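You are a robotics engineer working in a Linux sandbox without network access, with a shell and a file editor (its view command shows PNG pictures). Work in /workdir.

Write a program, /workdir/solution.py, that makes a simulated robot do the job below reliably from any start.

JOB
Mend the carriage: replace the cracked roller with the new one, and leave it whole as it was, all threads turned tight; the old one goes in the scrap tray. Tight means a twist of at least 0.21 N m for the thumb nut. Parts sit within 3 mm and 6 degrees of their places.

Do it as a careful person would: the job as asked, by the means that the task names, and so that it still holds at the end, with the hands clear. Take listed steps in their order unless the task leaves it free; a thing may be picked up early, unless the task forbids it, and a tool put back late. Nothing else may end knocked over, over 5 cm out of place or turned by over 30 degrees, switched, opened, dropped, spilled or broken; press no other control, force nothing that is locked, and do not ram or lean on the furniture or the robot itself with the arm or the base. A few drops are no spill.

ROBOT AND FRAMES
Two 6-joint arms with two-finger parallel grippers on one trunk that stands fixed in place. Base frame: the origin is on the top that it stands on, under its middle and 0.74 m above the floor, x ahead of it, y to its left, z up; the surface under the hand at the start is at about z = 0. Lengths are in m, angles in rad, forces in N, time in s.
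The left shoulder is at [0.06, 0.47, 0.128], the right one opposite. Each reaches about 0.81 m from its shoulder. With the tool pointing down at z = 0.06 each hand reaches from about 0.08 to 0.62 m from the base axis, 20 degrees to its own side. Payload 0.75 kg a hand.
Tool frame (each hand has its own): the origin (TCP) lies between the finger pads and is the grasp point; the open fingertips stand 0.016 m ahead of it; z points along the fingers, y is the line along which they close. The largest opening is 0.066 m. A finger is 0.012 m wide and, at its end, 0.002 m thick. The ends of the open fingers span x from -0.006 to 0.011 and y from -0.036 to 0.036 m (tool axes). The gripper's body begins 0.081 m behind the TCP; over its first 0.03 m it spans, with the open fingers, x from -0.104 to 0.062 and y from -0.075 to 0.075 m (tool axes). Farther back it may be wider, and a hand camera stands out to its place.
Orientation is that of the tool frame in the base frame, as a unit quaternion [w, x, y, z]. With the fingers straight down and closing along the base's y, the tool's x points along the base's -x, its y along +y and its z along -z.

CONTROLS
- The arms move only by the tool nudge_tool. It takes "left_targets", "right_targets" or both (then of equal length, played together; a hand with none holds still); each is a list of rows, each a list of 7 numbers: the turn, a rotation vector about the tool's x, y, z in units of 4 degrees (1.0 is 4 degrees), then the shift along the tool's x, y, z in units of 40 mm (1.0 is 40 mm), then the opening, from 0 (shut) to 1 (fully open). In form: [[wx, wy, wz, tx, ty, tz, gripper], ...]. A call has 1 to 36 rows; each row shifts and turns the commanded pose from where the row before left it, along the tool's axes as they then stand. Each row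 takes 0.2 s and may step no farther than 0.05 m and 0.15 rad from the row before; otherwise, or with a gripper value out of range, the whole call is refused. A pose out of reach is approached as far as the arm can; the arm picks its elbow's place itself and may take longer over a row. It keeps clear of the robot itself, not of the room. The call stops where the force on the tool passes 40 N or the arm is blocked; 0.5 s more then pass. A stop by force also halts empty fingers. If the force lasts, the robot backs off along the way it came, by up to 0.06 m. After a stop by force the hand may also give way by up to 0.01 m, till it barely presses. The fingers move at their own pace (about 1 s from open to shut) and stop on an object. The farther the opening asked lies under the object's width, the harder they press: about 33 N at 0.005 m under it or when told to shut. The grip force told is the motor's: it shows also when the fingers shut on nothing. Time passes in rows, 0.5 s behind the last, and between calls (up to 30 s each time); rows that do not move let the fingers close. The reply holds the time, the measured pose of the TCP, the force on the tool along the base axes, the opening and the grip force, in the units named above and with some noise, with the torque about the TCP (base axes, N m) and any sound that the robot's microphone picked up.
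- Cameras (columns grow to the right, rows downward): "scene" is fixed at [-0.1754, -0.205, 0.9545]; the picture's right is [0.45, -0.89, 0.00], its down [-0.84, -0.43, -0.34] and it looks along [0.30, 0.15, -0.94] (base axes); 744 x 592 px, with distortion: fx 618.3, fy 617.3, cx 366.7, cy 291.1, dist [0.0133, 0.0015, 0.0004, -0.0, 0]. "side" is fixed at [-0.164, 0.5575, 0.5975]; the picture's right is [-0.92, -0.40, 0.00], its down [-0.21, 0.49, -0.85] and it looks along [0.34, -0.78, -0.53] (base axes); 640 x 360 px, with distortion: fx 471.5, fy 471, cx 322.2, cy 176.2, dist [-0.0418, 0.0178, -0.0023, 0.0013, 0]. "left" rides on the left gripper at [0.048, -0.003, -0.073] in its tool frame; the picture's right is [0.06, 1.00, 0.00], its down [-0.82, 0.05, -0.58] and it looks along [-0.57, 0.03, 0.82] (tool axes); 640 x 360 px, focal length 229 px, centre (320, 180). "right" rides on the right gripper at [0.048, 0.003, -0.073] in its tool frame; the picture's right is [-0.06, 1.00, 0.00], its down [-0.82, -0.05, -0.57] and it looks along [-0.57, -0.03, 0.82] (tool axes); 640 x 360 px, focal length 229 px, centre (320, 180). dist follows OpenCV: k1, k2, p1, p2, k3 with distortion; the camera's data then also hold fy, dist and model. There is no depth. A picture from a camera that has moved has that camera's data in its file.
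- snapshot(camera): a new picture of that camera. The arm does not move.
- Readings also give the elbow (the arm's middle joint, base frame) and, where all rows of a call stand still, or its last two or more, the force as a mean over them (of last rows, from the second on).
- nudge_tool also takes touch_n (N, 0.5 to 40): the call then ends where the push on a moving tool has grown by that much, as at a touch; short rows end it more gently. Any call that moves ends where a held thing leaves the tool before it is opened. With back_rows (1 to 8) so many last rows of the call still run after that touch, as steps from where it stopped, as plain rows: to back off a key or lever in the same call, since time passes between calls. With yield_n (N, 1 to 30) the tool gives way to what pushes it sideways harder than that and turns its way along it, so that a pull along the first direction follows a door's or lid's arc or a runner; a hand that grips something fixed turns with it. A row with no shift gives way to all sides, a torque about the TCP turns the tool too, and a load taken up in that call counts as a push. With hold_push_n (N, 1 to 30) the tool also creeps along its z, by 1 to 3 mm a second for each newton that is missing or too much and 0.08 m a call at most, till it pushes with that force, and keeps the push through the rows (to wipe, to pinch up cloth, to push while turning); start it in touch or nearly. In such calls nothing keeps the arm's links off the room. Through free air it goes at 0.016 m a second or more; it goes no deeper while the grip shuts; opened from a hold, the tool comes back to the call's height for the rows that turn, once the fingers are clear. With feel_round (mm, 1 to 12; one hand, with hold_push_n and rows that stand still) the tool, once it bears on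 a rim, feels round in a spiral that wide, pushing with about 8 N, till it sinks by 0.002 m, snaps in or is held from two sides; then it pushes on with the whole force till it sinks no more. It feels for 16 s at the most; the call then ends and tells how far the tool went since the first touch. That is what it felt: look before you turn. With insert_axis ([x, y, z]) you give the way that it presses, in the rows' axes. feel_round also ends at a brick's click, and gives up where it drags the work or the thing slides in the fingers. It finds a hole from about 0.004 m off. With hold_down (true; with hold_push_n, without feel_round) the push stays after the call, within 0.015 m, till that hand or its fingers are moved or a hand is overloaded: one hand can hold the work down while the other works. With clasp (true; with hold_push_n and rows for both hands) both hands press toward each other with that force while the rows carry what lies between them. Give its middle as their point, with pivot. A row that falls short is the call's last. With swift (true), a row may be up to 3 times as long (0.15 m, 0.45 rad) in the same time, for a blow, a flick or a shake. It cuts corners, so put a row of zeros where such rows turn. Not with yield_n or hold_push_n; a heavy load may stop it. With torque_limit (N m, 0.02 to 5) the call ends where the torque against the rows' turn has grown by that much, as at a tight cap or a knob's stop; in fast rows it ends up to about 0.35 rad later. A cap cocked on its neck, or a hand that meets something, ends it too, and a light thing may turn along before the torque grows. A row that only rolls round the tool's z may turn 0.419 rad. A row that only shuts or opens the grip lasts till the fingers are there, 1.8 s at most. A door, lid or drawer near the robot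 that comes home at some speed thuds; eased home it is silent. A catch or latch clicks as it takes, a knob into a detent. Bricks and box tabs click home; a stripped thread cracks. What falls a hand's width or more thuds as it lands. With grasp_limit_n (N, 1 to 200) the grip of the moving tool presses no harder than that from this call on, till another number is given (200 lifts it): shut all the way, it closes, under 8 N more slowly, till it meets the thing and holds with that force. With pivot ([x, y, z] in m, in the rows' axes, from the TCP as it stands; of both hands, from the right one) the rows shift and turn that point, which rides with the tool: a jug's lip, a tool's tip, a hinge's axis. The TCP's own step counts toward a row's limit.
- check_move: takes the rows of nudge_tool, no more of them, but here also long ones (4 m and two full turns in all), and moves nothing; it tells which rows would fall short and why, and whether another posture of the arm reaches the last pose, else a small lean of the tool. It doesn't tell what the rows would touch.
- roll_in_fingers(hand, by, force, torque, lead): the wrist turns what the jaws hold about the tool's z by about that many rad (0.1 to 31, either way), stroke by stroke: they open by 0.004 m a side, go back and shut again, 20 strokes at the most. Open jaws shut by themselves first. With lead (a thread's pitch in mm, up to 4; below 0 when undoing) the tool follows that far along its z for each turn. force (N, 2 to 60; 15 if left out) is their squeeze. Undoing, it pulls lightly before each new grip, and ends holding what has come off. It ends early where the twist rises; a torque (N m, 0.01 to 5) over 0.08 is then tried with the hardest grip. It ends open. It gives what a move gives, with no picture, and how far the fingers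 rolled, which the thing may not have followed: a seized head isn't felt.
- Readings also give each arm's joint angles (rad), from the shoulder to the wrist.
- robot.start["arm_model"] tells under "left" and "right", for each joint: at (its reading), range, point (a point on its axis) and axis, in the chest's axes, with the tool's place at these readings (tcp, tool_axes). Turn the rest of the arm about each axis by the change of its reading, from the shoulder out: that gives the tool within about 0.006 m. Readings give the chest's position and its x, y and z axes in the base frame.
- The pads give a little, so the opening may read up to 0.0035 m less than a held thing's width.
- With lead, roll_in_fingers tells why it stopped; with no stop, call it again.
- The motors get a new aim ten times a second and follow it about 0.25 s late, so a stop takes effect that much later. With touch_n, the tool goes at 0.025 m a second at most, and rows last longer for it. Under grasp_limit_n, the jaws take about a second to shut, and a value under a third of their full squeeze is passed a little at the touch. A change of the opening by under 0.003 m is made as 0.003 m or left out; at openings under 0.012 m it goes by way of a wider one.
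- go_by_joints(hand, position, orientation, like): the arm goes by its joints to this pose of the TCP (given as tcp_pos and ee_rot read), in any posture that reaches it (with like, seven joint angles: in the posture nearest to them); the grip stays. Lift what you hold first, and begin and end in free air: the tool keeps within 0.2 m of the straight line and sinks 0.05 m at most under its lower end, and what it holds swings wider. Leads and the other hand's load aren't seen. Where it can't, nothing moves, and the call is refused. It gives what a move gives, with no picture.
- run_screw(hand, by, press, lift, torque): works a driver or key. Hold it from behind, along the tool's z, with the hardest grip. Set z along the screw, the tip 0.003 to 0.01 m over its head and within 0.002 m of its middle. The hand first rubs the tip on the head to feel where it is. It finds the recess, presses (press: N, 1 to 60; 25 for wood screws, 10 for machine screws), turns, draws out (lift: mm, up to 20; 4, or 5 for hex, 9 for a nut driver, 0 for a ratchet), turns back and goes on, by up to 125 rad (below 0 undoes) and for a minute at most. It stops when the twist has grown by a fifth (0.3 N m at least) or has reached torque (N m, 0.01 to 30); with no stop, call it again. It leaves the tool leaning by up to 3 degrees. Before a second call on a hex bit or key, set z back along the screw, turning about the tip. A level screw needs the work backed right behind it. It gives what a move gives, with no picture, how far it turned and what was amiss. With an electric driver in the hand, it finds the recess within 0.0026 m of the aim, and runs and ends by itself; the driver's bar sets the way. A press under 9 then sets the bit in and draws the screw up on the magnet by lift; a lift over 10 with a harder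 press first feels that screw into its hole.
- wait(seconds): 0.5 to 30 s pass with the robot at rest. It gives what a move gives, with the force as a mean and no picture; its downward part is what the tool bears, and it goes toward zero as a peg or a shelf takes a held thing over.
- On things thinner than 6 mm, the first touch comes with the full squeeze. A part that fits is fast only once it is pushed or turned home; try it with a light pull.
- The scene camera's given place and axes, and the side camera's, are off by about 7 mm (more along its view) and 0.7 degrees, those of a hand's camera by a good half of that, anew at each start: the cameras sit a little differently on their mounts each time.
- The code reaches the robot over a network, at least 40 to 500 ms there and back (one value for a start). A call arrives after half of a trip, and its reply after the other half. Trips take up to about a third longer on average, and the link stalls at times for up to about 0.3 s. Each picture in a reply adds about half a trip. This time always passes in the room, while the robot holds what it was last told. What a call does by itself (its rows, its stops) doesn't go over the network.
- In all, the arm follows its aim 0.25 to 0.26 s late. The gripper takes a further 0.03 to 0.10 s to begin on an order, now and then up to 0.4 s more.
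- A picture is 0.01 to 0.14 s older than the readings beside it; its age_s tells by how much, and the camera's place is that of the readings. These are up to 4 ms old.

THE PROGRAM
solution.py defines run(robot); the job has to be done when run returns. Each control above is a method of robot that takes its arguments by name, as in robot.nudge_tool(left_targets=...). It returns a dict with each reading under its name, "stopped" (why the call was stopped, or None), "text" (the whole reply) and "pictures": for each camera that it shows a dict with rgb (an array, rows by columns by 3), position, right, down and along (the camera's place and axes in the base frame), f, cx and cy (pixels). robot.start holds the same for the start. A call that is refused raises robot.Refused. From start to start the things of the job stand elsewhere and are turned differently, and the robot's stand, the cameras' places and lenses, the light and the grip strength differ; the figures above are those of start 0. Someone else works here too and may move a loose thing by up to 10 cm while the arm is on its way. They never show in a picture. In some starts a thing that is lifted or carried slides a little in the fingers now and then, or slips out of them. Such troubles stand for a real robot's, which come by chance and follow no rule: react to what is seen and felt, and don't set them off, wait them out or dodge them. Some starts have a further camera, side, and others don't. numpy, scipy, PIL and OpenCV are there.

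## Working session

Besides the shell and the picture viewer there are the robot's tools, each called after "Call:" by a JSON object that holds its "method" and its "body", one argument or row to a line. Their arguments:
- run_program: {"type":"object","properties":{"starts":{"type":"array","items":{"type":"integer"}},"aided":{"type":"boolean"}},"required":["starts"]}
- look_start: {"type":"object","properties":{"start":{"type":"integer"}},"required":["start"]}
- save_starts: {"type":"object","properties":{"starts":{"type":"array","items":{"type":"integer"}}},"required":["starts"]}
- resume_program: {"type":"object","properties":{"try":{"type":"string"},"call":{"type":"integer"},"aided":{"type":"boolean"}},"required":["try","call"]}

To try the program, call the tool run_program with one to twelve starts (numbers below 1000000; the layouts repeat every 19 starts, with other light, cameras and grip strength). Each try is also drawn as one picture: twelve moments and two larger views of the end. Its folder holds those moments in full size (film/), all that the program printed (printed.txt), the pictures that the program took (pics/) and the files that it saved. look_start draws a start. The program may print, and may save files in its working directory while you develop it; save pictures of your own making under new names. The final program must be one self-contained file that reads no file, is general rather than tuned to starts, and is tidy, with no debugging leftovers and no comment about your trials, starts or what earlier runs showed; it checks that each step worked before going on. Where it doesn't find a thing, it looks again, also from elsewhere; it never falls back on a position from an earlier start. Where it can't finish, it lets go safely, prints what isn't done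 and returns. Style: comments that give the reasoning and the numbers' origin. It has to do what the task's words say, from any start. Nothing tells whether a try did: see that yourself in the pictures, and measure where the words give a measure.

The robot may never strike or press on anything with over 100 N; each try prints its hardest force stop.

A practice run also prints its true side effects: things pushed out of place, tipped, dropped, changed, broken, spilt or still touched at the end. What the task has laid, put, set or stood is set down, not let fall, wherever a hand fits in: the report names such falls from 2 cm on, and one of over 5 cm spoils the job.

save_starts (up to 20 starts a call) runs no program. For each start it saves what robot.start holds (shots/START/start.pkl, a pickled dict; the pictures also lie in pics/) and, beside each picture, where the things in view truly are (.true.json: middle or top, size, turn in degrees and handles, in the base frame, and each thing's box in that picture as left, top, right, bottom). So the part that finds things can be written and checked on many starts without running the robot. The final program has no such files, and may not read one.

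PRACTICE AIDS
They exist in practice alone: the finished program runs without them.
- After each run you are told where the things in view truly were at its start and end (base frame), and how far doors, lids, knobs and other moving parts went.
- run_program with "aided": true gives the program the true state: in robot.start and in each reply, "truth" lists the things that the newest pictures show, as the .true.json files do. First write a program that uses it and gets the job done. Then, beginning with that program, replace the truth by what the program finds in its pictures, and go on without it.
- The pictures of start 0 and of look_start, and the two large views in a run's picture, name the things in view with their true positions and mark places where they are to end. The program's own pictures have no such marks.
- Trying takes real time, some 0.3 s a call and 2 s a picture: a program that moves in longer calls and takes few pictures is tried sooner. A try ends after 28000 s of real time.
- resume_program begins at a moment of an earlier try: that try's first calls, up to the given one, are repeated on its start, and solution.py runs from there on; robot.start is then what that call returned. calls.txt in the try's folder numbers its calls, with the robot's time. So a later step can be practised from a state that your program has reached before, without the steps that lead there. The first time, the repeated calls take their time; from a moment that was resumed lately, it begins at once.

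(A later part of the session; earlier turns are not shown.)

```bash
cd /workdir && cat src/50_bench.py
```

```text
# ---------------------------------------------------------------- the things on the bench

# How far a part may be from a guess, as three turns and three shifts: lying flat on the top,
# or flat on something else, on its stud or pin, between the fingers (tool axes), and fallen anyhow.
LYING = [0.5 * DEG, 0.5 * DEG, 4 * DEG, 5 * MM, 5 * MM, 1 * MM]
LEVEL = [1 * DEG, 1 * DEG, 4 * DEG, 5 * MM, 5 * MM, 8 * MM]
ON_POST = [1 * DEG, 1 * DEG, 0.5 * DEG, 0.7 * MM, 0.7 * MM, 4 * MM]
HELD = [1 * DEG, 3 * DEG, 3 * DEG, 3 * MM, 0.5 * MM, 3 * MM]
FALLEN = [10 * DEG, 10 * DEG, 10 * DEG, 5 * MM, 5 * MM, 8 * MM]


class Thing:
    """`pose` is in the jig's frame, or in the tool's while `holder` has it; None till it is found.

    A part of the carriage also has a `seat` there, and the height `post` of its stud or pin.
    `lost` says that the thing is no longer where its pose has it.
    """

    def __init__(self, name, shape, pose=None, seat=None, post=None):
        self.name, self.shape, self.seat, self.post = name, shape, seat, post
        self.pose, self.holder, self.seated = seat if pose is None else pose, None, seat is not None
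        self.lost = self.pose is None

    def where(self):
        return self.holder.tool @ self.pose if self.holder else self.pose

    def middle(self):
        return apply(self.where(), self.shape.middle)

    def on_post(self, height):
        return upright(*self.seat[:2, 3], height)


class Bench:
    """Keeps track of the things and measures them, and the hands, in the pictures."""

    def __init__(self, robot):
        self.robot = robot
        sides = {1: "left", -1: "right"}
        self.nuts = {s: Thing(f"{side} thumb nut", NUT, None, upright(0, s * STUD_Y, NUT_SEAT), STUD_TOP)
                     for s, side in sides.items()}
        self.buffers = {s: Thing(f"{side} buffer", BUFFER, None, upright(0, s * STUD_Y, BUFFER_SEAT), STUD_TOP)
                        for s, side in sides.items()}
        self.deck = Thing("deck", DECK, None, upright(0, 0, DECK_SEAT), STUD_TOP)
        self.new_roller = Thing("new roller", ROLLER)
        self.rollers = [Thing("roller", ROLLER, None, upright(x, y, ROLLER_SEAT), PIN_TOP) for x, y in PINS]
        self.rollers.append(self.new_roller)
        self.tray, self.leaflet, self.mast = Thing("scrap tray", TRAY), Thing("leaflet", LEAFLET), Thing("mast", MAST)
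        self.jig, self.feet = Thing("jig", JIG, upright()), {s: Thing("arm's foot", ARM_FOOT) for s in sides}
        self.parts = [*self.nuts.values(), *self.buffers.values(), self.deck, *self.rollers]
        self.fixed = [self.jig, self.leaflet, self.mast, *self.feet.values(), Thing("chassis", CHASSIS, upright()),
                      *(Thing("stud", STUD, upright(0, s * STUD_Y)) for s in sides),
                      *(Thing("pin", PIN, upright(x, y)) for x, y in PINS)]

    def standing(self, but=()):
        return [thing for thing in self.parts + self.fixed + [self.tray]
                if not thing.lost and not thing.holder and thing not in but]

    def tall(self):
        return [thing for thing in (self.leaflet, self.mast) if not thing.lost]

    def room(self, places, points, things):
        """For each place (a pose in the jig's frame), the least distance of its points from those things.

        The leaflet and the mast are known only from afar, so the last centimetre to them counts little.
        """
        places = np.asarray(places)
        points = points @ places[:, :3, :3].transpose(0, 2, 1) + places[:, None, :3, 3]
        least = np.ones(len(places))
        for thing in things:
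            gap = thing.shape.clearance(apply(inverse(thing.pose), points)).min(1)
            least = np.minimum(least, gap - np.clip(0.8 * gap, 0, 10 * MM) * (thing in self.tall()))
        return least

    def place_robot(self, base):
        """The mast stands at the base frame's origin, and the arms under their shoulders."""
        self.mast.pose, self.mast.lost = base, False
        for sign, foot in self.feet.items():
            foot.pose, foot.lost = base @ upright(0.06, sign * 0.47), False

    # ---- the scene camera

    def find_jig(self):
        """The jig's pose in the base frame, or None.

        The scene camera's stated place is off by up to 3 cm on the top, but for all things alike,
        so it is taken relative to the jig as it shows.
        """
        picture = Picture(self.robot.snapshot(camera="scene")["pictures"]["scene"])
        picture.camera = picture.given_pose
        jig, score = Plan(picture, (0.25, 0), 0.4, JIG_TOP, 4 * MM).find(JIG)
        if score < 0.3:
            return None
        near = Plan(picture, jig[:2, 3], 0.16, JIG_TOP, 1.5 * MM)
        jig, _ = near.find(JIG, yaws=yaw_of(jig) + np.arange(-4, 4.1, 0.5) * DEG)
        picture.camera = inverse(jig) @ picture.given_pose
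        self.scene = picture
        self.place_robot(inverse(jig))
        return jig

    def look_from_afar(self):
        picture = Picture(self.robot.snapshot(camera="scene")["pictures"]["scene"])
        picture.camera = self.scene.camera
        return picture

    def find_leaflet(self):
        plan = Plan(self.scene, (0.1, 0), 0.5, 0, 4 * MM)
        # Farther than 0.3 m it is out of the way, and there the wall behind the top looks like it.
        self.leaflet.pose, score = plan.find(LEAFLET, plan.points[..., 0] < 0.3, np.arange(-45, 46, 3) * DEG)
        self.leaflet.lost = score < 0.2

    def spot(self, picture, thing, centre=(0, 0), within=0.5, on_top=True, not_at=()):
        """Looks for a thing by its colour and size; returns its rough pose, as if flat on the top, or None."""
        cell = 2 * MM if thing.shape.extent < 0.05 else 3 * MM
        plan = Plan(picture, centre, within + thing.shape.extent + 0.02, thing.shape.height / 2, cell)
        allowed = np.linalg.norm(plan.points[..., :2] - centre, axis=-1) < within
        for place in not_at:
            allowed &= np.linalg.norm(plan.points[..., :2] - place[:2, 3], axis=-1) > thing.shape.extent
        if thing.shape.colour == "dark":  # so are the arms, which rest farther out
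            allowed &= abs(apply(inverse(self.mast.pose), plan.points)[..., 1]) < 0.38
        for other in self.standing(but=[thing]):
            if other is self.leaflet:  # it has pictures of the parts on it
                plan.leave_out(LEAFLET, other.pose, 15 * MM)
            elif other is self.jig and on_top:
                allowed &= JIG.beside(plan.points) > 0
            elif other.shape.colour == thing.shape.colour:
                plan.leave_out(other.shape, other.pose, 3 * MM)
            elif other is self.deck and thing.shape.colour == "dark":
                plan.leave_out(DECK.solids[1], other.pose, 0)
        place, score = plan.find(thing.shape, allowed, on_top=on_top)
        return place if score > 0.3 else None

    # ---- the hand cameras

    def in_view(self, picture, camera, edge, own=None, margin=2 * MM):
        """The points of an edge (jig frame) that neither the fingers nor another part hide."""
        pixels = picture.pixels(apply(inverse(camera), edge[:, :3]))
        shown = sample(picture.hidden, pixels) < 0.1
        for part in self.parts:
            if part is not own and not part.lost:
                to_part = inverse(part.where())
                shown &= ~part.shape.hides(apply(to_part, edge[:, :3]), apply(to_part, camera[:3, 3]), margin)
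        return shown

    def look(self, arm):
        """Takes a picture and corrects the arm's true pose by the jig, if enough of it shows."""
        picture = arm.snapshot()
        self.place_camera(arm, picture)
        picture.camera = arm.camera
        return picture

    def place_camera(self, arm, picture):
        """The unknowns are the change of the arm's state, and the chassis' play in the jig (x, y, yaw)."""
        def camera(change):
            return arm.true_pose(arm.angles, arm.state + change[:16]) @ arm.mount

        def frames(change):
            to_camera = inverse(camera(change))
            return to_camera, to_camera @ upright(change[16], change[17], 0, change[18])

        side = (picture.shows("jig") - picture.shows("top")) * (1 - picture.hidden)

        def edges(change, reach):
            now = camera(change)
            outline = jig_outline(now[:3, 3])
            found = [(0, outline[self.in_view(picture, now, outline)], side)]
            if reach <= 3:  # close enough not to mistake one edge for its neighbour
                rim = prism_outline(rectangle(*CHASSIS_HALF), CHASSIS_BEVEL, CHASSIS_BEVEL, now[:3, 3])
                found.append((1, rim[self.in_view(picture, now, rim)], None))
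                for roller in self.rollers:
                    if roller.seated:
                        rim = moved(roller.seat, np.vstack(ROLLER.edges(now[:3, 3] - roller.seat[:3, 3])))
                        found.append((1, rim[self.in_view(picture, now, rim, roller)], None))
            return [item for item in found if len(item[1])]

        start, reaches = np.zeros(19), (8, 4, 3, 3, 2)
        if arm.spread[WRIST, WRIST] > (1.9 * DEG) ** 2:
            # The first picture: try out the offsets that shift, turn and scale the view most.
            tries = grid(*[np.linspace(-14, 14, 19) * DEG] * 2, np.array([-4, 0, 4]) * DEG, [-0.012, 0, 0.012])
            candidates = np.zeros((len(tries), 19))
            candidates[:, [FOREARM, WRIST, ROLL, 8]] = tries
            outline = jig_outline(arm.camera[:3, 3])
            start = best_start(picture, lambda change: frames(change)[0], outline, side, candidates, 4)
            reaches = (14, 10, 6, 4, 3, 3, 2)
        spread = block_diag(arm.spread, np.diag(np.square([0.4 * MM, 0.4 * MM, 0.25 * DEG])))
        fit = Fit(picture, frames, edges, spread, reaches, start)
        if fit.count < 50 or fit.share < 0.6:
            return False
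        arm.state, arm.spread = arm.state + fit.state[:16], fit.spread[:16, :16]
        return True

    def measure(self, picture, part, guess, spread, axes=np.eye(3), reaches=(10, 6, 4, 3, 2)):
        """Fits a part's pose near a guess; `spread` is that of turns and shifts along `axes`."""
        frame = pose(axes, apply(guess, part.shape.middle))
        rest, to_camera, side = inverse(frame) @ guess, inverse(picture.camera), picture.side(part.shape.colour)

        def edges(change, reach):
            now = frame @ twist(change) @ rest
            outline, inner = part.shape.edges(apply(inverse(now), picture.camera[:3, 3]))
            found = [(outline, side)] if reach > 3 else [(outline, None), (inner, None)]
            found = [(edge[self.in_view(picture, picture.camera, moved(now, edge), part, 0.5 * MM)], by)
                     for edge, by in found if len(edge)]
            return [(0, edge, by) for edge, by in found if len(edge)]

        shown = to_camera @ frame @ np.diag([1, 1 - part.shape.squash * bool(part.holder), 1, 1])
        fit = Fit(picture, lambda change: [shown @ twist(change) @ rest], edges, np.diag(np.square(spread)), reaches)
        fit.pose = frame @ twist(fit.state) @ rest
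        fit.share *= min(1, fit.count / 30)  # a few points fit anywhere
        return fit

    def measure_on_post(self, picture, part):
        """The best fit of a part on its stud or pin, at any height there."""
        heights = np.arange(part.seat[2, 3], part.post + 2 * MM, 3 * MM)
        return best_of([self.measure(picture, part, part.on_post(z), ON_POST, reaches=(4, 3, 3, 2)) for z in heights], [])

    @staticmethod
    def likely_poses(picture, shape, attitudes, middles, count):
        """Tries a shape's edges in each attitude and at each place; gives the best few poses."""
        to_camera, side, centre = inverse(picture.camera), picture.side(shape.colour), middles.mean(0)
        tried = []
        for attitude in attitudes:
            place = pose(attitude, centre - attitude @ shape.middle)
            outline, inner = shape.edges(apply(inverse(place), picture.camera[:3, 3]))
            edge = moved(place, outline if shape.round else np.vstack([outline, inner]))
            step = 3 * project_edge(picture, to_camera, edge)[1]
            pixels = picture.pixels(apply(to_camera, edge[:, :3] + (middles - centre)[:, None]))
            within, without = pixels - step, pixels + step
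            score = np.minimum(np.linalg.norm(sample(picture.logs, within) - sample(picture.logs, without), axis=2), 0.6)
            score += np.clip(sample(side, within) - sample(side, without), -1, 1) * (np.arange(len(edge)) < len(outline))
            shown = picture.covers(pixels) & (sample(picture.hidden, within) + sample(picture.hidden, without) < 0.1)
            score = (score * shown).sum(1) / (shown.sum(1) + 0.2 * len(edge))
            tried.append((score.max(), upright(*middles[score.argmax()] - centre) @ place))
        return [place for _, place in sorted(tried, key=lambda item: -item[0])[:count]]

    def measure_load(self, picture, part):
        """Finds how a part sits between the fingers, where it may have slid or turned."""
        guess, axes, shape = part.where(), part.holder.tool[:3, :3], part.shape
        fits = [self.measure(picture, part, guess, HELD, axes, (4, 3, 3, 2))]
        if fits[0].share < 0.8:
            turns = grid([0], np.arange(-30, 31, 6), [0] if shape.round else np.arange(-12, 13, 4)) * DEG
            attitudes = axes @ Rotation.from_rotvec(turns).as_matrix() @ axes.T @ guess[:3, :3]
            middles = part.middle() + grid(np.arange(-12, 13, 1.5), [0], np.arange(-8, 13, 2)) @ axes.T * MM
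            guesses = self.likely_poses(picture, shape, attitudes, middles, 3)
            guesses += [shape.upside_down(place) for place in (guess, guesses[0]) if shape.boss]
            fits += [self.measure(picture, part, place, HELD, axes, (6, 4, 3, 3, 2)) for place in guesses]
        fit = best_of(fits[:1], fits[1:])
        if fit.share > 0.55:
            part.pose = inverse(part.holder.tool) @ fit.pose

    def examine(self, picture, part, middle, spacing):
        """Fits of a part that may lie any way up, with its middle near the ray to `middle`."""
        ray = picture.camera[:3, 3] - middle
        heights = np.arange(6, 80, 8) * MM if JIG.beside(middle) < 60 * MM else np.array([8, 14, 20]) * MM
        beside = grid(*[np.arange(-3, 4) * spacing if part.shape.round else np.arange(-1, 2) * spacing] * 2, [0])
        middles = np.vstack([middle + ray * (z - middle[2]) / ray[2] + beside for z in heights])
        guesses = self.likely_poses(picture, part.shape, part.shape.attitudes(), middles, 8)
        guesses += [part.shape.upside_down(guess) for guess in guesses[:4] if part.shape.boss]
        return [self.measure(picture, part, guess, FALLEN, reaches=reaches)
                for guess in guesses for reaches in ((8, 6, 4, 3, 3, 2), (3, 3, 3, 2))]

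    def measure_steady(self, picture, part, place):
        """Fits near a pose, with the part set straight on a face or on its side."""
        axis, middle = place[:3, 2], apply(place, part.shape.middle)
        steady = axis * ((0, 0, 1) if abs(axis[2]) > np.cos(45 * DEG) else (1, 1, 0))
        turn = Rotation.align_vectors([steady], [axis])[0].as_matrix()
        return [self.measure(picture, part, guess, LEVEL)
                for guess in part.shape.either_way(pose(turn, middle - turn @ middle) @ place)]

    def locate(self, picture, part, centre, within):
        """Finds a loose part near `centre` and how it lies; tells whether it did."""
        shape, rejected = part.shape, []
        if part is self.tray:
            place = self.spot(picture, part, centre, within)
            part.pose, part.lost = (part.pose, True) if place is None else (place, False)
            return not part.lost
        if part.seat is not None and np.linalg.norm(part.seat[:2, 3] - centre) < within:
            fit = self.measure_on_post(picture, part)
            if fit.share > 0.72:
                part.pose, part.lost = fit.pose, False
                return True
        for _ in range(3):
            flat = self.spot(picture, part, centre, within, not shape.round, rejected)
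            plain, others = [], []
            if flat is not None:
                rejected.append(flat)
                plain = [self.measure(picture, part, raised(guess, -shape.lowest(guess)), LYING)
                         for guess in shape.either_way(flat)]
            if not plain or max(fit.share for fit in plain) < 0.85:
                if shape is DECK:  # on the chassis, which is of the same metal, only its cup stands out
                    places = grid(*[np.arange(-60, 61, 3)] * 2, np.arange(10, 80, 8)) * MM + (*centre, 0)
                    cup = self.likely_poses(picture, CUP_FLOOR, [np.eye(3)], places, 1)[0]
                    others = self.examine(picture, part, cup[:3, 3] - (0, 0, 3 * MM), 3 * MM)
                elif flat is not None:
                    others = self.examine(picture, part, apply(flat, shape.middle), 2.5 * MM)
                if not part.lost:
                    others.append(self.measure(picture, part, part.pose, FALLEN))
            # Seen from above, a slight tilt looks much like none, and is far less likely.
            for fit in sorted(others, key=lambda fit: -fit.share)[:3]:
                plain += self.measure_steady(picture, part, fit.pose)
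            fit = best_of(plain, others)
            if fit and fit.share > 0.6 and fit.count >= 35:
                place = self.at_rest(picture, shape, fit.pose)
                if shape is DECK and place[:3, 0] @ part.pose[:3, 0] < 0:  # its two ends look alike
                    place = place @ upright(yaw=np.pi)
                part.pose, part.lost = place, False
                return True
            if flat is None or shape is DECK:
                break
        part.lost = True
        return False

    @staticmethod
    def at_rest(picture, shape, place):
        """One picture tells distance poorly, so a part that nearly touches the top is taken to."""
        if not shape.boss and place[2, 2] < 0:
            place = shape.upside_down(place)
        height = shape.lowest(place)
        if height < 3 * MM:
            ray = picture.camera[:3, 3] - place[:3, 3]
            place = upright(*-ray * height / ray[2]) @ place
        return place

    @staticmethod
    def lies_on(picture, part, stuff):
        """Whether a part that was set down hides that stuff where it should."""
        face = apply(part.pose, circle(0.7 * part.shape.radius, part.shape.height)[:, :3])
        return sample(picture.shows(stuff), picture.pixels(apply(inverse(picture.camera), face))).mean() < 0.5

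    def is_bare(self, picture, part, place, stuff):
        """Whether only that stuff shows round a place, as far as the known parts let it be seen."""
        plan = Plan(picture, place[:2, 3], part.shape.extent + 20 * MM, place[2, 3])
        for other in self.parts:
            if not other.lost:
                plan.leave_out(other.shape, other.where(), 3 * MM)
        near = plan.seen & (part.shape.beside(apply(inverse(place), plan.points)) < 14 * MM)
        return (plan.shows(stuff)[near] < 0.1).sum() < 0.06 * near.sum() + 5


def best_of(plain, others):
    """The fit with most points on an edge; the freer ones have to be clearly better."""
    rated = [(fit.share, fit) for fit in plain] + [(fit.share - 0.1, fit) for fit in others]
    return max(rated, key=lambda item: item[0])[1] if rated else None
```

```bash
cd /workdir && cat src/60_hands.py
```

```text
# ---------------------------------------------------------------- getting about, taking and putting

HOVER = 30 * MM               # from a grip back to where the fingertips are clear of the part
LOOK = 40 * MM                # and to where the camera sees a loose part well
AMPLE = 20 * MM               # more room than this round the hand is no better
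LEAN = (-55 * DEG, 38 * DEG)  # how far the hand can lean on the top before its body comes near it
YAWS = np.arange(-12, 12) * 15 * DEG


def opening_for(part):
    return min(WIDE_OPEN, 2 * part.shape.radius + 14 * MM)


def tips_over_foot(part):
    """The fingertips stay 3 mm above what a ring lies on, at the nut's head, and 2 mm above the deck's plate."""
    return {DECK: DECK.plate + 2 * MM, NUT: 4.5 * MM}.get(part.shape, 3 * MM)


def grip_on(part, place, turn, lean=0.0):
    """The tool's pose that grips a part at that place across its axis."""
    middle = part.shape.middle[2]
    tool = place @ pointing_down(0, 0, middle, turn) @ twist([0, lean, 0, 0, 0, 0])
    tool = backed(tool, TIP_AHEAD + tips_over_foot(part) - middle)
    return raised(tool, max(0, 2 * MM - apply(tool, hand_points(opening_for(part)))[:, 2].min()))


def tool_for(part, place, yaw):
    """The tool's pose, at about that yaw, that stands the part in the hand on that place.

    Where the hand cannot lean far enough for that, the part stands on its edge there.
    """
    turn = yaw - yaw_of(place @ inverse(part.pose))
    tool = place @ upright(yaw=turn if part.shape.round else np.pi * round(turn / np.pi)) @ inverse(part.pose)
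    about = upright(*apply(part.pose, part.shape.middle))
    tool = tool @ about @ twist([0, np.clip(lean_of(tool), *LEAN) - lean_of(tool), 0, 0, 0, 0]) @ inverse(about)
    return raised(tool, place[2, 3] - part.shape.lowest(tool @ part.pose))


def sits_square(part):
    """Whether the part in the hand is held well enough to go onto its stud or pin."""
    depth = part.pose[2, 3] - TIP_AHEAD - tips_over_foot(part)
    return (-part.pose[2, 2] > np.cos(12 * DEG) and abs(part.pose[0, 3]) < 8 * MM and -2.5 * MM < depth < 7 * MM
            and (part.shape.round or abs(part.pose[0, 1]) < np.sin(20 * DEG)))


class Hands:
    """What either arm does with a single part. Only one arm at a time is away from its rest."""

    def __init__(self, robot):
        self.bench = Bench(robot)
        self.arms = {1: Arm(robot, "left"), -1: Arm(robot, "right")}
        self.busy = None

    # ---- getting about

    @staticmethod
    def carriage_yaw(arm, part=None):
        """The camera looks along the carriage from the arm's own side, where it sees most of the jig.

        With the deck it looks across, and so sees both of its holes.
        """
        return 0 if part and part.shape is DECK else -arm.sign * np.pi / 2

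    @staticmethod
    def rest_pose(arm):
        """In front of its shoulder, out of the other arm's way and of the scene camera's view."""
        return inverse(upright(*arm.state[6:10])) @ pointing_down(0.24, arm.sign * 0.42, 0.22, -arm.sign * 0.6)

    def travel(self, arm, target):
        """Goes up only as far as the things on the way ask, across, and straight down."""
        if self.busy is not arm:
            self.rest()
        self.busy, bench = arm, self.bench
        start, points = arm.tool, hand_points(max(arm.opening, arm.grip))
        if arm.load:
            points = np.vstack([points, apply(arm.load.pose, arm.load.shape.corners)])
        low = bench.standing(but=bench.tall()) + [Thing("carriage", AIRSPACE, upright())]

        def room(route, things):
            """Someone may have moved a loose thing, so it also keeps above the tallest of those."""
            tools = np.array([arm.true_pose(angles) for angles in arm.path_through(route, 15 * MM)])
            tools = tools[np.argmax(tools[:, 2, 3] > route[0][2, 3] - MM):]
            above = min(apply(tool, points)[:, 2].min() for tool in tools) - TRAY.height
            return min(bench.room(tools, points, things).min(), above)

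        def lifted(route):
            """The arm may hang up to 6 mm lower than it is asked to."""
            for height in np.arange(min(max(start[2, 3], target[2, 3]), 0.12), 0.18, 4 * MM):
                higher = [raised(tool, max(0, height - tool[2, 3])) for tool in route]
                route = [tool if arm.angles_for(up, 0.3) is None else up for tool, up in zip(route, higher)]
                if room(route, low) > 9 * MM:
                    break
            return route

        # Near the mast or the leaflet it may have to turn at one end, or to go by the carriage.
        (x0, y0, z0), (x1, y1, z1) = start[:3, 3], target[:3, 3]
        vias = [pointing_down(*at, (z0 + z1) / 2, yaw_of(like)) for like in (start, target)
                for at in ((x1, y1) if like is start else (x0, y0), (0, (y0 + y1) / 2), (0, y0), (0, y1))]
        most = -np.inf
        for via in [[]] + [[via] for via in vias if arm.angles_for(via) is not None]:
            way = lifted([start, *via, target])
            gap = room(way, low + bench.tall())
            if gap > most + MM:
                route, most = way, gap
            if most > 5 * MM:
                break
        # On a long way the arm sags by up to 2 cm, which the separate last move takes out.
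        for leg in (route, [target]):
            arm.move(*leg, step=12 * MM if arm.load else 25 * MM)

    def rest(self):
        if self.busy:
            self.travel(self.busy, self.rest_pose(self.busy))
            self.busy = None

    def choose(self, arm, tools, costs, opening, but=(), least=-6 * MM):
        """Of these tool poses the one within reach that has most room for its cost, and that room.

        Costs are in metres of room. Where a part lies right against something, the soft arm may
        have to brush that by a few millimetres.
        """
        points = np.vstack([hand_points(opening) - (0, 0, back) for back in np.linspace(0, LOOK, 4)])
        rooms = np.minimum(self.bench.room(tools, points, self.bench.standing(but)), AMPLE)
        for index in np.argsort(np.array(costs) - rooms + (rooms < 0) * (0.1 - 20 * rooms))[:40]:
            tool = tools[index]
            if rooms[index] > least and all(arm.angles_for(at) is not None
                                            for at in (tool, raised(backed(tool, HOVER), 0.05))):
                return tool, rooms[index]
        return None, -1.0

    def best_grip(self, arm, part, place, liked=None):
        """The best grip on a part at that place, and the room round the hand; (None, -1) out of reach.

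        A part that lies on its side or upside down is taken with the hand leaning, so that it
        can be stood up by leaning the other way. So is one that stands too near to something tall.
        """
        liked = self.carriage_yaw(arm, part) if liked is None else liked
        grip, room = self.best_of_grips(arm, part, place, liked, [0]) if tilt_of(place) < 10 * DEG else (None, -1.0)
        if room < 0:
            grip, room = self.best_of_grips(arm, part, place, liked, np.arange(-180, 180, 9) * DEG)
        return grip, room

    def best_of_grips(self, arm, part, place, liked, leans):
        tools, costs = [], []
        for lean in leans:
            for turn in YAWS:
                tool = grip_on(part, place, turn, lean)
                if LEAN[0] <= lean_of(tool) <= LEAN[1] and abs(tool[2, 1]) < np.sin(35 * DEG):
                    tools.append(tool)
                    costs.append(30 * MM * abs(lean - np.clip(lean, *LEAN)) + 3 * MM * abs(lean)
                                 + 10 * MM * abs(tool[2, 1]) + 2 * MM * abs(wrapped(yaw_of(tool) - liked))
                                 + 15 * MM * abs(turn) * (not part.shape.round))
        return self.choose(arm, tools, costs, opening_for(part), [part])

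    def hand_for(self, arm, part):
        """The arm that takes a loose part: this one, unless only the other has room; None if neither."""
        rooms = {hand: min(self.best_grip(hand, part, part.pose)[1], 0) for hand in (arm, self.arms[-arm.sign])}
        return max(rooms, key=rooms.get) if max(rooms.values()) > -1 else None

    # ---- finding

    def view_over(self, arm, point, height=0.13):
        tools = [pointing_down(*point, height, yaw) for yaw in YAWS]
        return self.choose(arm, tools, 2 * MM * abs(wrapped(YAWS - self.carriage_yaw(arm))), WIDE_OPEN, least=3 * MM)[0]

    def places_to_search(self, thing):
        """Where it last was, where the scene camera shows it, and then all round the jig."""
        if thing.pose is not None:
            yield thing.pose[:2, 3]
        self.rest()
        place = self.bench.spot(self.bench.look_from_afar(), thing)
        if place is not None:
            yield place[:2, 3]
        own_side = 1 if thing.pose is not None and thing.pose[1, 3] > 0 else -1
        for side in (own_side, -own_side):
            for x, y in ((0, 0.03), (-0.08, 0.12), (0.08, 0.15), (0, 0.28), (-0.1, 0.26), (0.15, 0.3)):
                yield np.array([x, side * y])

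    def search(self, thing, arms=None):
        """Finds a thing that has fallen or been moved."""
        thing.lost = True
        for point in self.places_to_search(thing):
            for arm in arms or sorted(self.arms.values(), key=lambda arm: -arm.sign * point[1] - 0.1 * (arm is self.busy)):
                view = self.view_over(arm, point)
                if view is not None:
                    self.travel(arm, view)
                    if self.bench.locate(self.bench.look(arm), thing, point, 0.25) and (
                            thing.shape is TRAY or self.hand_for(arm, thing)):
                        return
                    thing.lost = True
                    break
        raise Trouble(f"the {thing.name} was not found in any place where a hand can take it")

    def hover_over(self, arm, part):
        """Brings the open hand over a part, measures where that is, and gives the grip for it."""
        bench, arm.grip = self.bench, opening_for(part)
        if part.seated:
            yaw = self.carriage_yaw(arm, part)
            self.travel(arm, backed(grip_on(part, part.on_post(part.pose[2, 3]), yaw), HOVER))
            fit = bench.measure_on_post(bench.look(arm), part)
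            part.pose = part.on_post((fit.pose if fit.share > 0.6 else part.pose)[2, 3])
            return grip_on(part, part.pose, yaw)
        grip, _ = self.best_grip(arm, part, part.pose)
        for _ in range(4):
            if grip is None:
                break
            arm.grip = WIDE_OPEN
            self.travel(arm, backed(grip, LOOK))
            if not bench.locate(bench.look(arm), part, part.middle()[:2], 0.12):
                raise Mishap(f"the {part.name} is not where it was")
            before, (grip, _) = grip, self.best_grip(arm, part, part.pose, yaw_of(grip))
            change = None if grip is None else untwist(inverse(before) @ grip)
            if grip is not None and np.linalg.norm(change[3:]) < 15 * MM and np.linalg.norm(change[:3]) < 25 * DEG:
                arm.grip = opening_for(part)
                return grip
        part.lost = True
        raise Mishap(f"the {arm.side} hand found no grip on the {part.name}")

    # ---- taking and letting go

    @staticmethod
    def reach_to(arm, grip):
        """Lines up with the fingertips just above the part, and then goes down round it."""
        arm.move(backed(grip, 18 * MM))
        arm.settle(backed(grip, 18 * MM), within=1.5 * MM, height_within=2 * MM)
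        arm.move(grip, step=5 * MM, touch_n=20)
        arm.settle(grip)

    @staticmethod
    def shut_on(arm, part):
        arm.set_grip(0.0)
        if abs(arm.opening + 1.5 * MM - 2 * part.shape.radius) > 3.5 * MM:
            arm.set_grip(opening_for(part))
            part.lost, part.seated = True, False
            raise Mishap(f"the fingers did not get hold of the {part.name}")

    def take(self, arm, part):
        self.reach_to(arm, self.hover_over(arm, part))
        self.shut_on(arm, part)
        lowest, over_jig = part.shape.lowest(part.pose), JIG.beside(part.middle()) < 0
        in_hand = inverse(arm.tool) @ part.pose
        part.pose = upright(y=-apply(in_hand, part.shape.middle)[1]) @ in_hand  # the fingers centre it
        part.holder, part.seated, arm.load = arm, False, part
        arm.move(raised(arm.tool, max(15 * MM, (part.post + 6 * MM - lowest) * over_jig)), step=4 * MM)
        self.check_load(arm)

    def check_load(self, arm):
        picture = self.bench.look(arm)
        self.bench.measure_load(picture, arm.load)
        return picture

    @staticmethod
    def let_go(arm):
        part = arm.release()
        arm.set_grip(opening_for(part))
        arm.move(backed(arm.tool, HOVER), step=8 * MM)

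    # ---- putting down

    def set_down(self, arm, place, yaw, stuff="green"):
        """Sets the load down on that place, unless anything but that stuff shows there."""
        part = arm.load
        self.travel(arm, raised(tool_for(part, place, yaw), TRAY.height + 10 * MM - place[2, 3]))
        if not self.bench.is_bare(self.check_load(arm), part, place, stuff):
            return False
        tool = tool_for(part, place, yaw)
        tool = raised(tool, max(0, place[2, 3] + 1.5 * MM - apply(tool, hand_points(arm.opening))[:, 2].min()))
        arm.move(raised(tool, 10 * MM), step=8 * MM)
        arm.move(raised(tool, -1 * MM), step=3 * MM)  # the arm gives, so that is a light touch
        self.let_go(arm)
        if tilt_of(part.pose) > 10 * DEG:
            part.lost = True  # it has tipped over from its edge
        else:
            part.pose = upright(*part.pose[:2, 3], place[2, 3], yaw_of(part.pose))
            part.lost = not self.bench.lies_on(self.bench.look(arm), part, stuff)
        return True

    def parking_places(self, arm, next_arm):
        """Places clear of all known things, the nearest to the carriage first, each with the tool's yaw there.

        They lie ahead of the mast and between the arms' feet, where the top is sure to be.
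        """
        bench, part = self.bench, arm.load
        places = [bench.mast.pose @ upright(x, y, 0, turn)
                  for x, y in grid(np.arange(30, 420, 15), np.arange(-330, 331, 15)) * MM
                  for turn in ([0] if part.shape.round or x < part.shape.extent else [0, np.pi / 2])]
        liked = (-0.02, (arm.sign + next_arm.sign) * 0.09)
        places = np.array(sorted(places, key=lambda place: np.linalg.norm(place[:2, 3] - liked)))
        gaps = bench.room(places, part.shape.footprint, bench.standing())
        for gap in (30 * MM, 18 * MM, 11 * MM):
            for place in places[gaps > gap]:
                yaws = YAWS if part.shape.round else (0, np.pi)
                tools = [tool_for(part, place, yaw + yaw_of(place)) for yaw in yaws]
                costs = [2 * MM * abs(wrapped(yaw_of(tool) - self.carriage_yaw(arm, part))) for tool in tools]
                tool, _ = self.choose(arm, tools, costs, opening_for(part), least=0.6 * gap)
                if tool is not None and self.best_grip(next_arm, part, place)[1] > 0.6 * gap:
                    yield place, yaw_of(tool)

    def park(self, arm, next_arm):
        """Puts the load down where `next_arm` can take it."""
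        taken = []
        for place, yaw in self.parking_places(arm, next_arm):
            if all(np.linalg.norm((place - other)[:2, 3]) > 50 * MM for other in taken):
                if self.set_down(arm, place, yaw):
                    return
                taken.append(place)
        raise Trouble(f"there is no free place for the {arm.load.name}")

    def thread_on(self, arm, depth):
        """Slips the load over its stud or pin, and down till its foot is at `depth`."""
        part, yaw = arm.load, self.carriage_yaw(arm, arm.load)
        yaw_within = 0.4 * DEG if part.shape is DECK else 5 * DEG  # 0.4 degrees are 0.5 mm at a stud

        # A nut sinks by only 1 mm onto its stud's tip, so its being centred has to tell.
        within, below = (1.6 * MM, depth + 1.5 * MM) if part.shape is NUT else (3 * MM, part.post - 2.5 * MM)
        # Pressed on a chamfer, the soft arm slides away from its shoulder; so it aims 1 mm short.
        inward = (self.bench.feet[arm.sign].pose - part.seat)[:2, 3]
        shift = 1 * MM * inward / np.linalg.norm(inward)

        def tool_at(height):
            return tool_for(part, upright(*shift) @ part.on_post(height), yaw)

        self.travel(arm, tool_at(part.post + 11 * MM))
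        for _ in range(6):
            for _ in range(2):
                self.check_load(arm)
                if not sits_square(part):
                    raise Mishap(f"the {part.name} has slid in the fingers")
                arm.settle(tool_at(part.post + 3.5 * MM), part.pose[:3, 3], 0.6 * MM, yaw_within=yaw_within)
            arm.move(raised(arm.tool, max(part.post - 6 * MM, depth - 2 * MM) - part.where()[2, 3]), step=2 * MM)
            self.check_load(arm)
            miss = (part.where() - part.seat)[:2, 3]
            if np.linalg.norm(miss) < within and part.where()[2, 3] < below:
                break
            # It stands on the tip. Part of a miss is chance, so the aim is changed by less.
            shift -= 0.4 * np.clip(miss, -1.5 * MM, 1.5 * MM)
            arm.move(tool_at(part.post + 6 * MM), step=4 * MM)
        else:
            raise Mishap(f"the {part.name} does not go on")
        if part.where()[2, 3] > depth + 2 * MM:
            arm.move(raised(arm.tool, depth - 1.5 * MM - part.where()[2, 3]), step=3 * MM)
```

```bash
cd /workdir && cat src/70_job.py src/80_run.py
```

```text
# ---------------------------------------------------------------- the job

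PITCH = 1 * MM       # of the studs' thread, measured
NUT_FREE = 63 * MM   # a nut that is off its thread rests on the stud's tip at this height
# The wrist's torque reading includes up to 0.05 N m of friction and scatters by 0.03, so 0.38 is
# safely above the 0.21 asked for. The fingers slip on the knurl at about 0.45.
TIGHT, TIGHT_ENOUGH = 0.38, 0.31


class Job(Hands):
    def __init__(self, robot):
        super().__init__(robot)
        self.robot, self.step = robot, "finding the carriage"

    # ---- the start

    def survey(self):
        bench = self.bench
        for arm in self.arms.values():
            arm.calibrate_mount(Picture(self.robot.start["pictures"][arm.side]))
            # Straight back first: the hands may start right next to the leaflet.
            back = arm.tool
            back[0, 3] = min(back[0, 3], 0.24)
            arm.move(back, self.rest_pose(arm))
        for _ in range(3):
            jig = bench.find_jig()
            if jig is not None:
                break
        else:
            raise Trouble("the carriage was not found")
        bench.find_leaflet()
        for thing in (bench.tray, bench.new_roller):
            thing.pose = bench.spot(bench.scene, thing)
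            thing.lost = thing.pose is None
        for arm in self.arms.values():
            arm.state[6:10] = *jig[:2, 3], 0, yaw_of(jig)

    def calibrate(self, arm):
        """Two views of the jig, a quarter turn apart, tell the joints' offsets from the jig's place."""
        along, found = self.carriage_yaw(arm), 0
        for x, y, z, yaw in ((0, 0.05, 0.17, along), (-0.02, 0.05, 0.14, 0), (0, 0.08, 0.14, along),
                             (-0.03, 0, 0.19, 0), (0, 0.03, 0.2, along)):
            self.travel(arm, pointing_down(x, arm.sign * y, z, yaw))
            picture = arm.snapshot()
            if not found:
                arm.calibrate_mount(picture)
            found += self.bench.place_camera(arm, picture)
            if found == 2:
                self.bench.place_robot(inverse(upright(*arm.state[6:10])))
                return
        raise Trouble(f"the {arm.side} hand's camera does not find the jig")

    def find_cracked_roller(self, arm):
        """With the deck off all four rollers show; the worn one has lost its orange."""
        bench = self.bench
        rollers = [roller for roller in bench.rollers if roller.seated]
        for y, z in ((0.04, 0.12), (0, 0.11), (0.06, 0.16)):
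            self.travel(arm, pointing_down(0, arm.sign * y, z, self.carriage_yaw(arm)))
            picture, orange = bench.look(arm), []
            for roller in rollers:
                tyre = moved(roller.pose, circle(12.5 * MM, ROLLER.height))
                pixels = picture.pixels(apply(inverse(picture.camera), tyre[:, :3]))
                shown = bench.in_view(picture, picture.camera, tyre, roller) & picture.covers(pixels)
                orange.append(sample(picture.shows("orange"), pixels)[shown].mean() if shown.sum() > 5 else 1)
            if min(orange) < 0.3 and sorted(orange)[1] > min(orange) + 0.3:
                return rollers[np.argmin(orange)]
        raise Trouble("the cracked roller was not told from the others")

    # ---- carrying

    def carry(self, arm, part, deliver, arrived):
        """Has `arm` deliver a part, and begins anew whenever it gets away.

        A part that only the other arm reaches, that is held askew or that would not go where it
        should is parked, looked at and taken again.
        """
        fresh = False
        for _ in range(12):
            try:
                if part.lost:
                    self.search(part)
                    part.seated = part.seat is not None and self.is_home(part)
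                if not part.holder:
                    if arrived(part):
                        return
                    fresh = True
                    self.take(arm if part.seated else self.hand_for(arm, part) or arm, part)
                if part.holder is arm and sits_square(part) and fresh:
                    deliver(arm, part)
                else:
                    self.park(part.holder, arm)
            except Mishap as mishap:
                print(f"{mishap}; trying again")
                self.back_off(part)
                fresh = False
        raise Trouble(f"the {part.name} got away too often")

    def back_off(self, part):
        arm = self.busy
        if arm:
            if not arm.load:
                arm.set_grip(opening_for(part))
            try:
                if arm.tool[2, 3] < STUD_TOP + 50 * MM:
                    arm.move(backed(arm.tool, HOVER), step=8 * MM)
            except Mishap as mishap:
                print(mishap)

    def is_home(self, part):
        """Whether it sits on its stud or pin and is down; a nut need only rest on the stud's tip."""
        off = (part.pose - part.seat)[:3, 3]
        high = 2.5 * MM + (NUT_FREE - NUT_SEAT) * (part.shape is NUT)
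        return (np.hypot(*off[:2]) < 2.5 * MM and -3 * MM < off[2] < high and tilt_of(part.pose) < 5 * DEG
                and (part.shape.round or abs(wrapped(yaw_of(part.pose), np.pi)) < 3 * DEG))

    def put_aside(self, arm, part):
        def is_parked(part):
            return (tilt_of(part.pose) < 10 * DEG and part.pose[2, 3] < 2 * MM
                    and self.bench.room([part.pose], part.shape.footprint, [self.bench.jig])[0] > 10 * MM
                    and self.best_grip(arm, part, part.pose)[1] > 5 * MM)

        self.carry(arm, part, lambda *_: self.park(arm, arm), is_parked)

    def put_in_tray(self, arm, part):
        tray = self.bench.tray

        def deliver(*_):
            for _ in range(3):
                if tray.lost:
                    self.search(tray, [arm])
                place = raised(tray.pose, TRAY.floor)
                tools = [tool_for(part, place, yaw) for yaw in YAWS]
                tool, _ = self.choose(arm, tools, 2 * MM * abs(wrapped(YAWS - self.carriage_yaw(arm))), opening_for(part))
                if tool is not None and self.set_down(arm, place, yaw_of(tool), "tray"):
                    return
                tray.lost = True
            raise Trouble("the scrap tray is out of reach")

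        def is_in_tray(part):
            return not tray.lost and TRAY.beside(apply(inverse(tray.pose), part.middle())) < -20 * MM

        self.carry(arm, part, deliver, is_in_tray)

    def put_back(self, arm, part):
        def deliver(*_):
            self.thread_on(arm, NUT_FREE if part.shape is NUT else part.seat[2, 3])
            if part.shape is NUT:
                self.start_thread(arm)
            self.let_go(arm)
            part.seated = self.bench.locate(self.bench.look(arm), part, part.seat[:2, 3], 0.03) and self.is_home(part)

        self.carry(arm, part, deliver, lambda part: part.seated)

    # ---- the nuts

    def free_turns(self, arm):
        """How far the hand can turn clockwise (below zero) and anticlockwise from where it is."""
        ends = []
        for turns in np.arange(1, 25) * np.array([[-0.1], [0.1]]):
            tools = [arm.tool @ upright(yaw=-turn) for turn in turns]
            free = ((abs(arm.angles[ROLL] + arm.sign * turns) < arm.limits[ROLL, 1] - 0.25)
                    & (self.bench.room(tools, hand_points(arm.opening), self.bench.tall()) > 2 * MM))
            ends.append(turns[0] * max(2, np.cumprod(free).sum()))
        return np.array(ends)

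    def start_thread(self, arm):
        """A quarter turn under a light push makes the thread bite; short of room, it turns back first."""
        stud, pushed = upright(*arm.load.where()[:2, 3]), raised(arm.tool, -1 * MM)
        onward, back = self.free_turns(arm)
        back = np.clip(np.pi / 2 + onward, 0, back)
        turns = np.r_[np.arange(0, back, 0.09), np.arange(back, max(back - np.pi / 2, onward), -0.09)][1:]
        arm.move(*[stud @ upright(yaw=turn) @ inverse(stud) @ pushed for turn in turns])

    def turn_nut(self, arm, nut, height, **options):
        """Turns a nut stroke by stroke till it should be at that height, or the twist stops it.

        The fingers stay where they grip a tight nut; the 6 mm of thread are less than its head.
        """
        turn = (height - nut.pose[2, 3]) / PITCH * 2 * np.pi
        self.reach_to(arm, grip_on(nut, nut.seat, self.carriage_yaw(arm)))
        arm.set_grip(opening_for(nut))
        first, last = arm.sign * arm.angles[ROLL] + self.free_turns(arm)[::1 if turn > 0 else -1]
        for _ in range(int(np.ceil(turn / (last - first)))):
            arm.roll(first - arm.sign * arm.angles[ROLL])
            # The thread draws the soft arm along, so it is put right now and then.
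            arm.settle(grip_on(nut, nut.seat, yaw_of(arm.tool)), within=2 * MM, height_within=2 * MM)
            self.shut_on(arm, nut)
            stopped = arm.roll(last - first, **options)["stopped"]
            arm.set_grip(opening_for(nut))
            if stopped:
                break
            nut.pose[2, 3] = np.clip(nut.pose[2, 3] + (last - first) / (2 * np.pi) * PITCH, NUT_SEAT, NUT_FREE)
        return stopped

    def unscrew(self, arm, nut):
        """Turns a good turn more than the thread is long, and sees that the nut has risen."""
        turned = False
        for _ in range(4):
            try:
                self.hover_over(arm, nut)
                if turned and nut.pose[2, 3] > NUT_FREE - 1 * MM:
                    return
                self.turn_nut(arm, nut, NUT_FREE + 1.3 * PITCH)
                turned = True
            except Mishap as mishap:
                print(f"{mishap}; trying again")
                self.back_off(nut)
                if nut.lost:
                    self.search(nut)
                    nut.seated = self.is_home(nut)
                    if not nut.seated:
                        return
        raise Trouble(f"the {nut.name} does not come off")

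    def tighten(self, arm, nut):
        """Small steps from a fresh grip, till the twist reads enough; gives the highest reading."""
        self.reach_to(arm, grip_on(nut, nut.seat, self.carriage_yaw(arm)))
        self.shut_on(arm, nut)
        twists = []
        while len(twists) < 20 and max(twists, default=0) < TIGHT:
            stopped = arm.roll(-0.05)["stopped"]
            twists.append(arm.torque[2])
            if stopped:
                break
        arm.set_grip(opening_for(nut))
        return max(twists)

    def screw_on(self, arm, nut):
        bears = False
        for _ in range(8):
            try:
                self.put_back(arm, nut)
                self.hover_over(arm, nut)
                if bears and nut.pose[2, 3] < NUT_SEAT + 1.5 * MM and self.tighten(arm, nut) > TIGHT_ENOUGH:
                    arm.move(backed(arm.tool, HOVER), step=8 * MM)
                    return
                # The running nut takes under 0.1 N m.
                bears = self.turn_nut(arm, nut, min(nut.pose[2, 3], NUT_SEAT) - 2 * PITCH, torque_limit=0.18)
            except Mishap as mishap:
                print(f"{mishap}; trying again")
                self.back_off(nut)
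        raise Trouble(f"the {nut.name} did not get tight")

    # ---- the order of the work

    def mend(self):
        bench, left, right = self.bench, self.arms[1], self.arms[-1]
        self.survey()
        self.calibrate(left)
        self.calibrate(right)
        self.step = "finding the scrap tray and the new roller"
        for thing in (bench.tray, bench.new_roller):
            if thing.lost:  # the mast's head can hide it from the scene camera
                self.search(thing)
        for arm in (right, left):
            self.step = f"taking off the {arm.side} thumb nut and buffer"
            self.unscrew(arm, bench.nuts[arm.sign])
            self.put_aside(arm, bench.nuts[arm.sign])
            self.put_aside(arm, bench.buffers[arm.sign])
        self.step = "taking off the deck"
        self.put_aside(left, bench.deck)

        self.step = "putting the cracked roller in the scrap tray"
        arm = left if bench.tray.pose[1, 3] > 0 else right
        old, new = self.find_cracked_roller(arm), bench.new_roller
        old.name, old.shape, new.seat, new.post = "cracked roller", OLD_ROLLER, old.seat, old.post
        self.put_in_tray(arm, old)
        self.step = "putting the new roller on"
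        able = [arm for arm in (left, right) if arm.angles_for(raised(grip_on(new, new.seat, self.carriage_yaw(arm)), 0.15)) is not None]
        self.put_back(max(able or [arm], key=lambda arm: arm.sign * new.pose[1, 3]), new)

        self.step = "putting the deck back"
        self.put_back(left, bench.deck)
        self.step = "putting the buffers back"
        for arm in (left, right):
            self.put_back(arm, bench.buffers[arm.sign])
        for arm in (right, left):
            self.step = f"screwing on the {arm.side} thumb nut"
            self.screw_on(arm, bench.nuts[arm.sign])
        self.step = "taking the hand away"
        self.rest()

    def give_up(self):
        """Sets a load down, on a free place or else right below, and takes the hand away."""
        arm = self.busy

        def park():
            if arm.load:
                self.park(arm, arm)

        def lower():
            if arm.load:
                arm.move(raised(arm.tool, -arm.load.shape.lowest(arm.load.where())), step=3 * MM, touch_n=15)

        def let_go():
            arm.load = None
            arm.set_grip(WIDE_OPEN)
            arm.move(backed(arm.tool, HOVER), step=8 * MM)

        for action in (park, lower, let_go, self.rest) if arm else ():
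            try:
                action()
            except (Trouble, self.robot.Refused) as trouble:
                print(trouble)


def run(robot):
    job = Job(robot)
    try:
        job.mend()
    except (Trouble, robot.Refused, np.linalg.LinAlgError) as trouble:
        print(f"Not done: {job.step}, and all that follows; {trouble}.")
        job.give_up()
    else:
        print("The carriage is mended, and the cracked roller lies in the scrap tray.")
```

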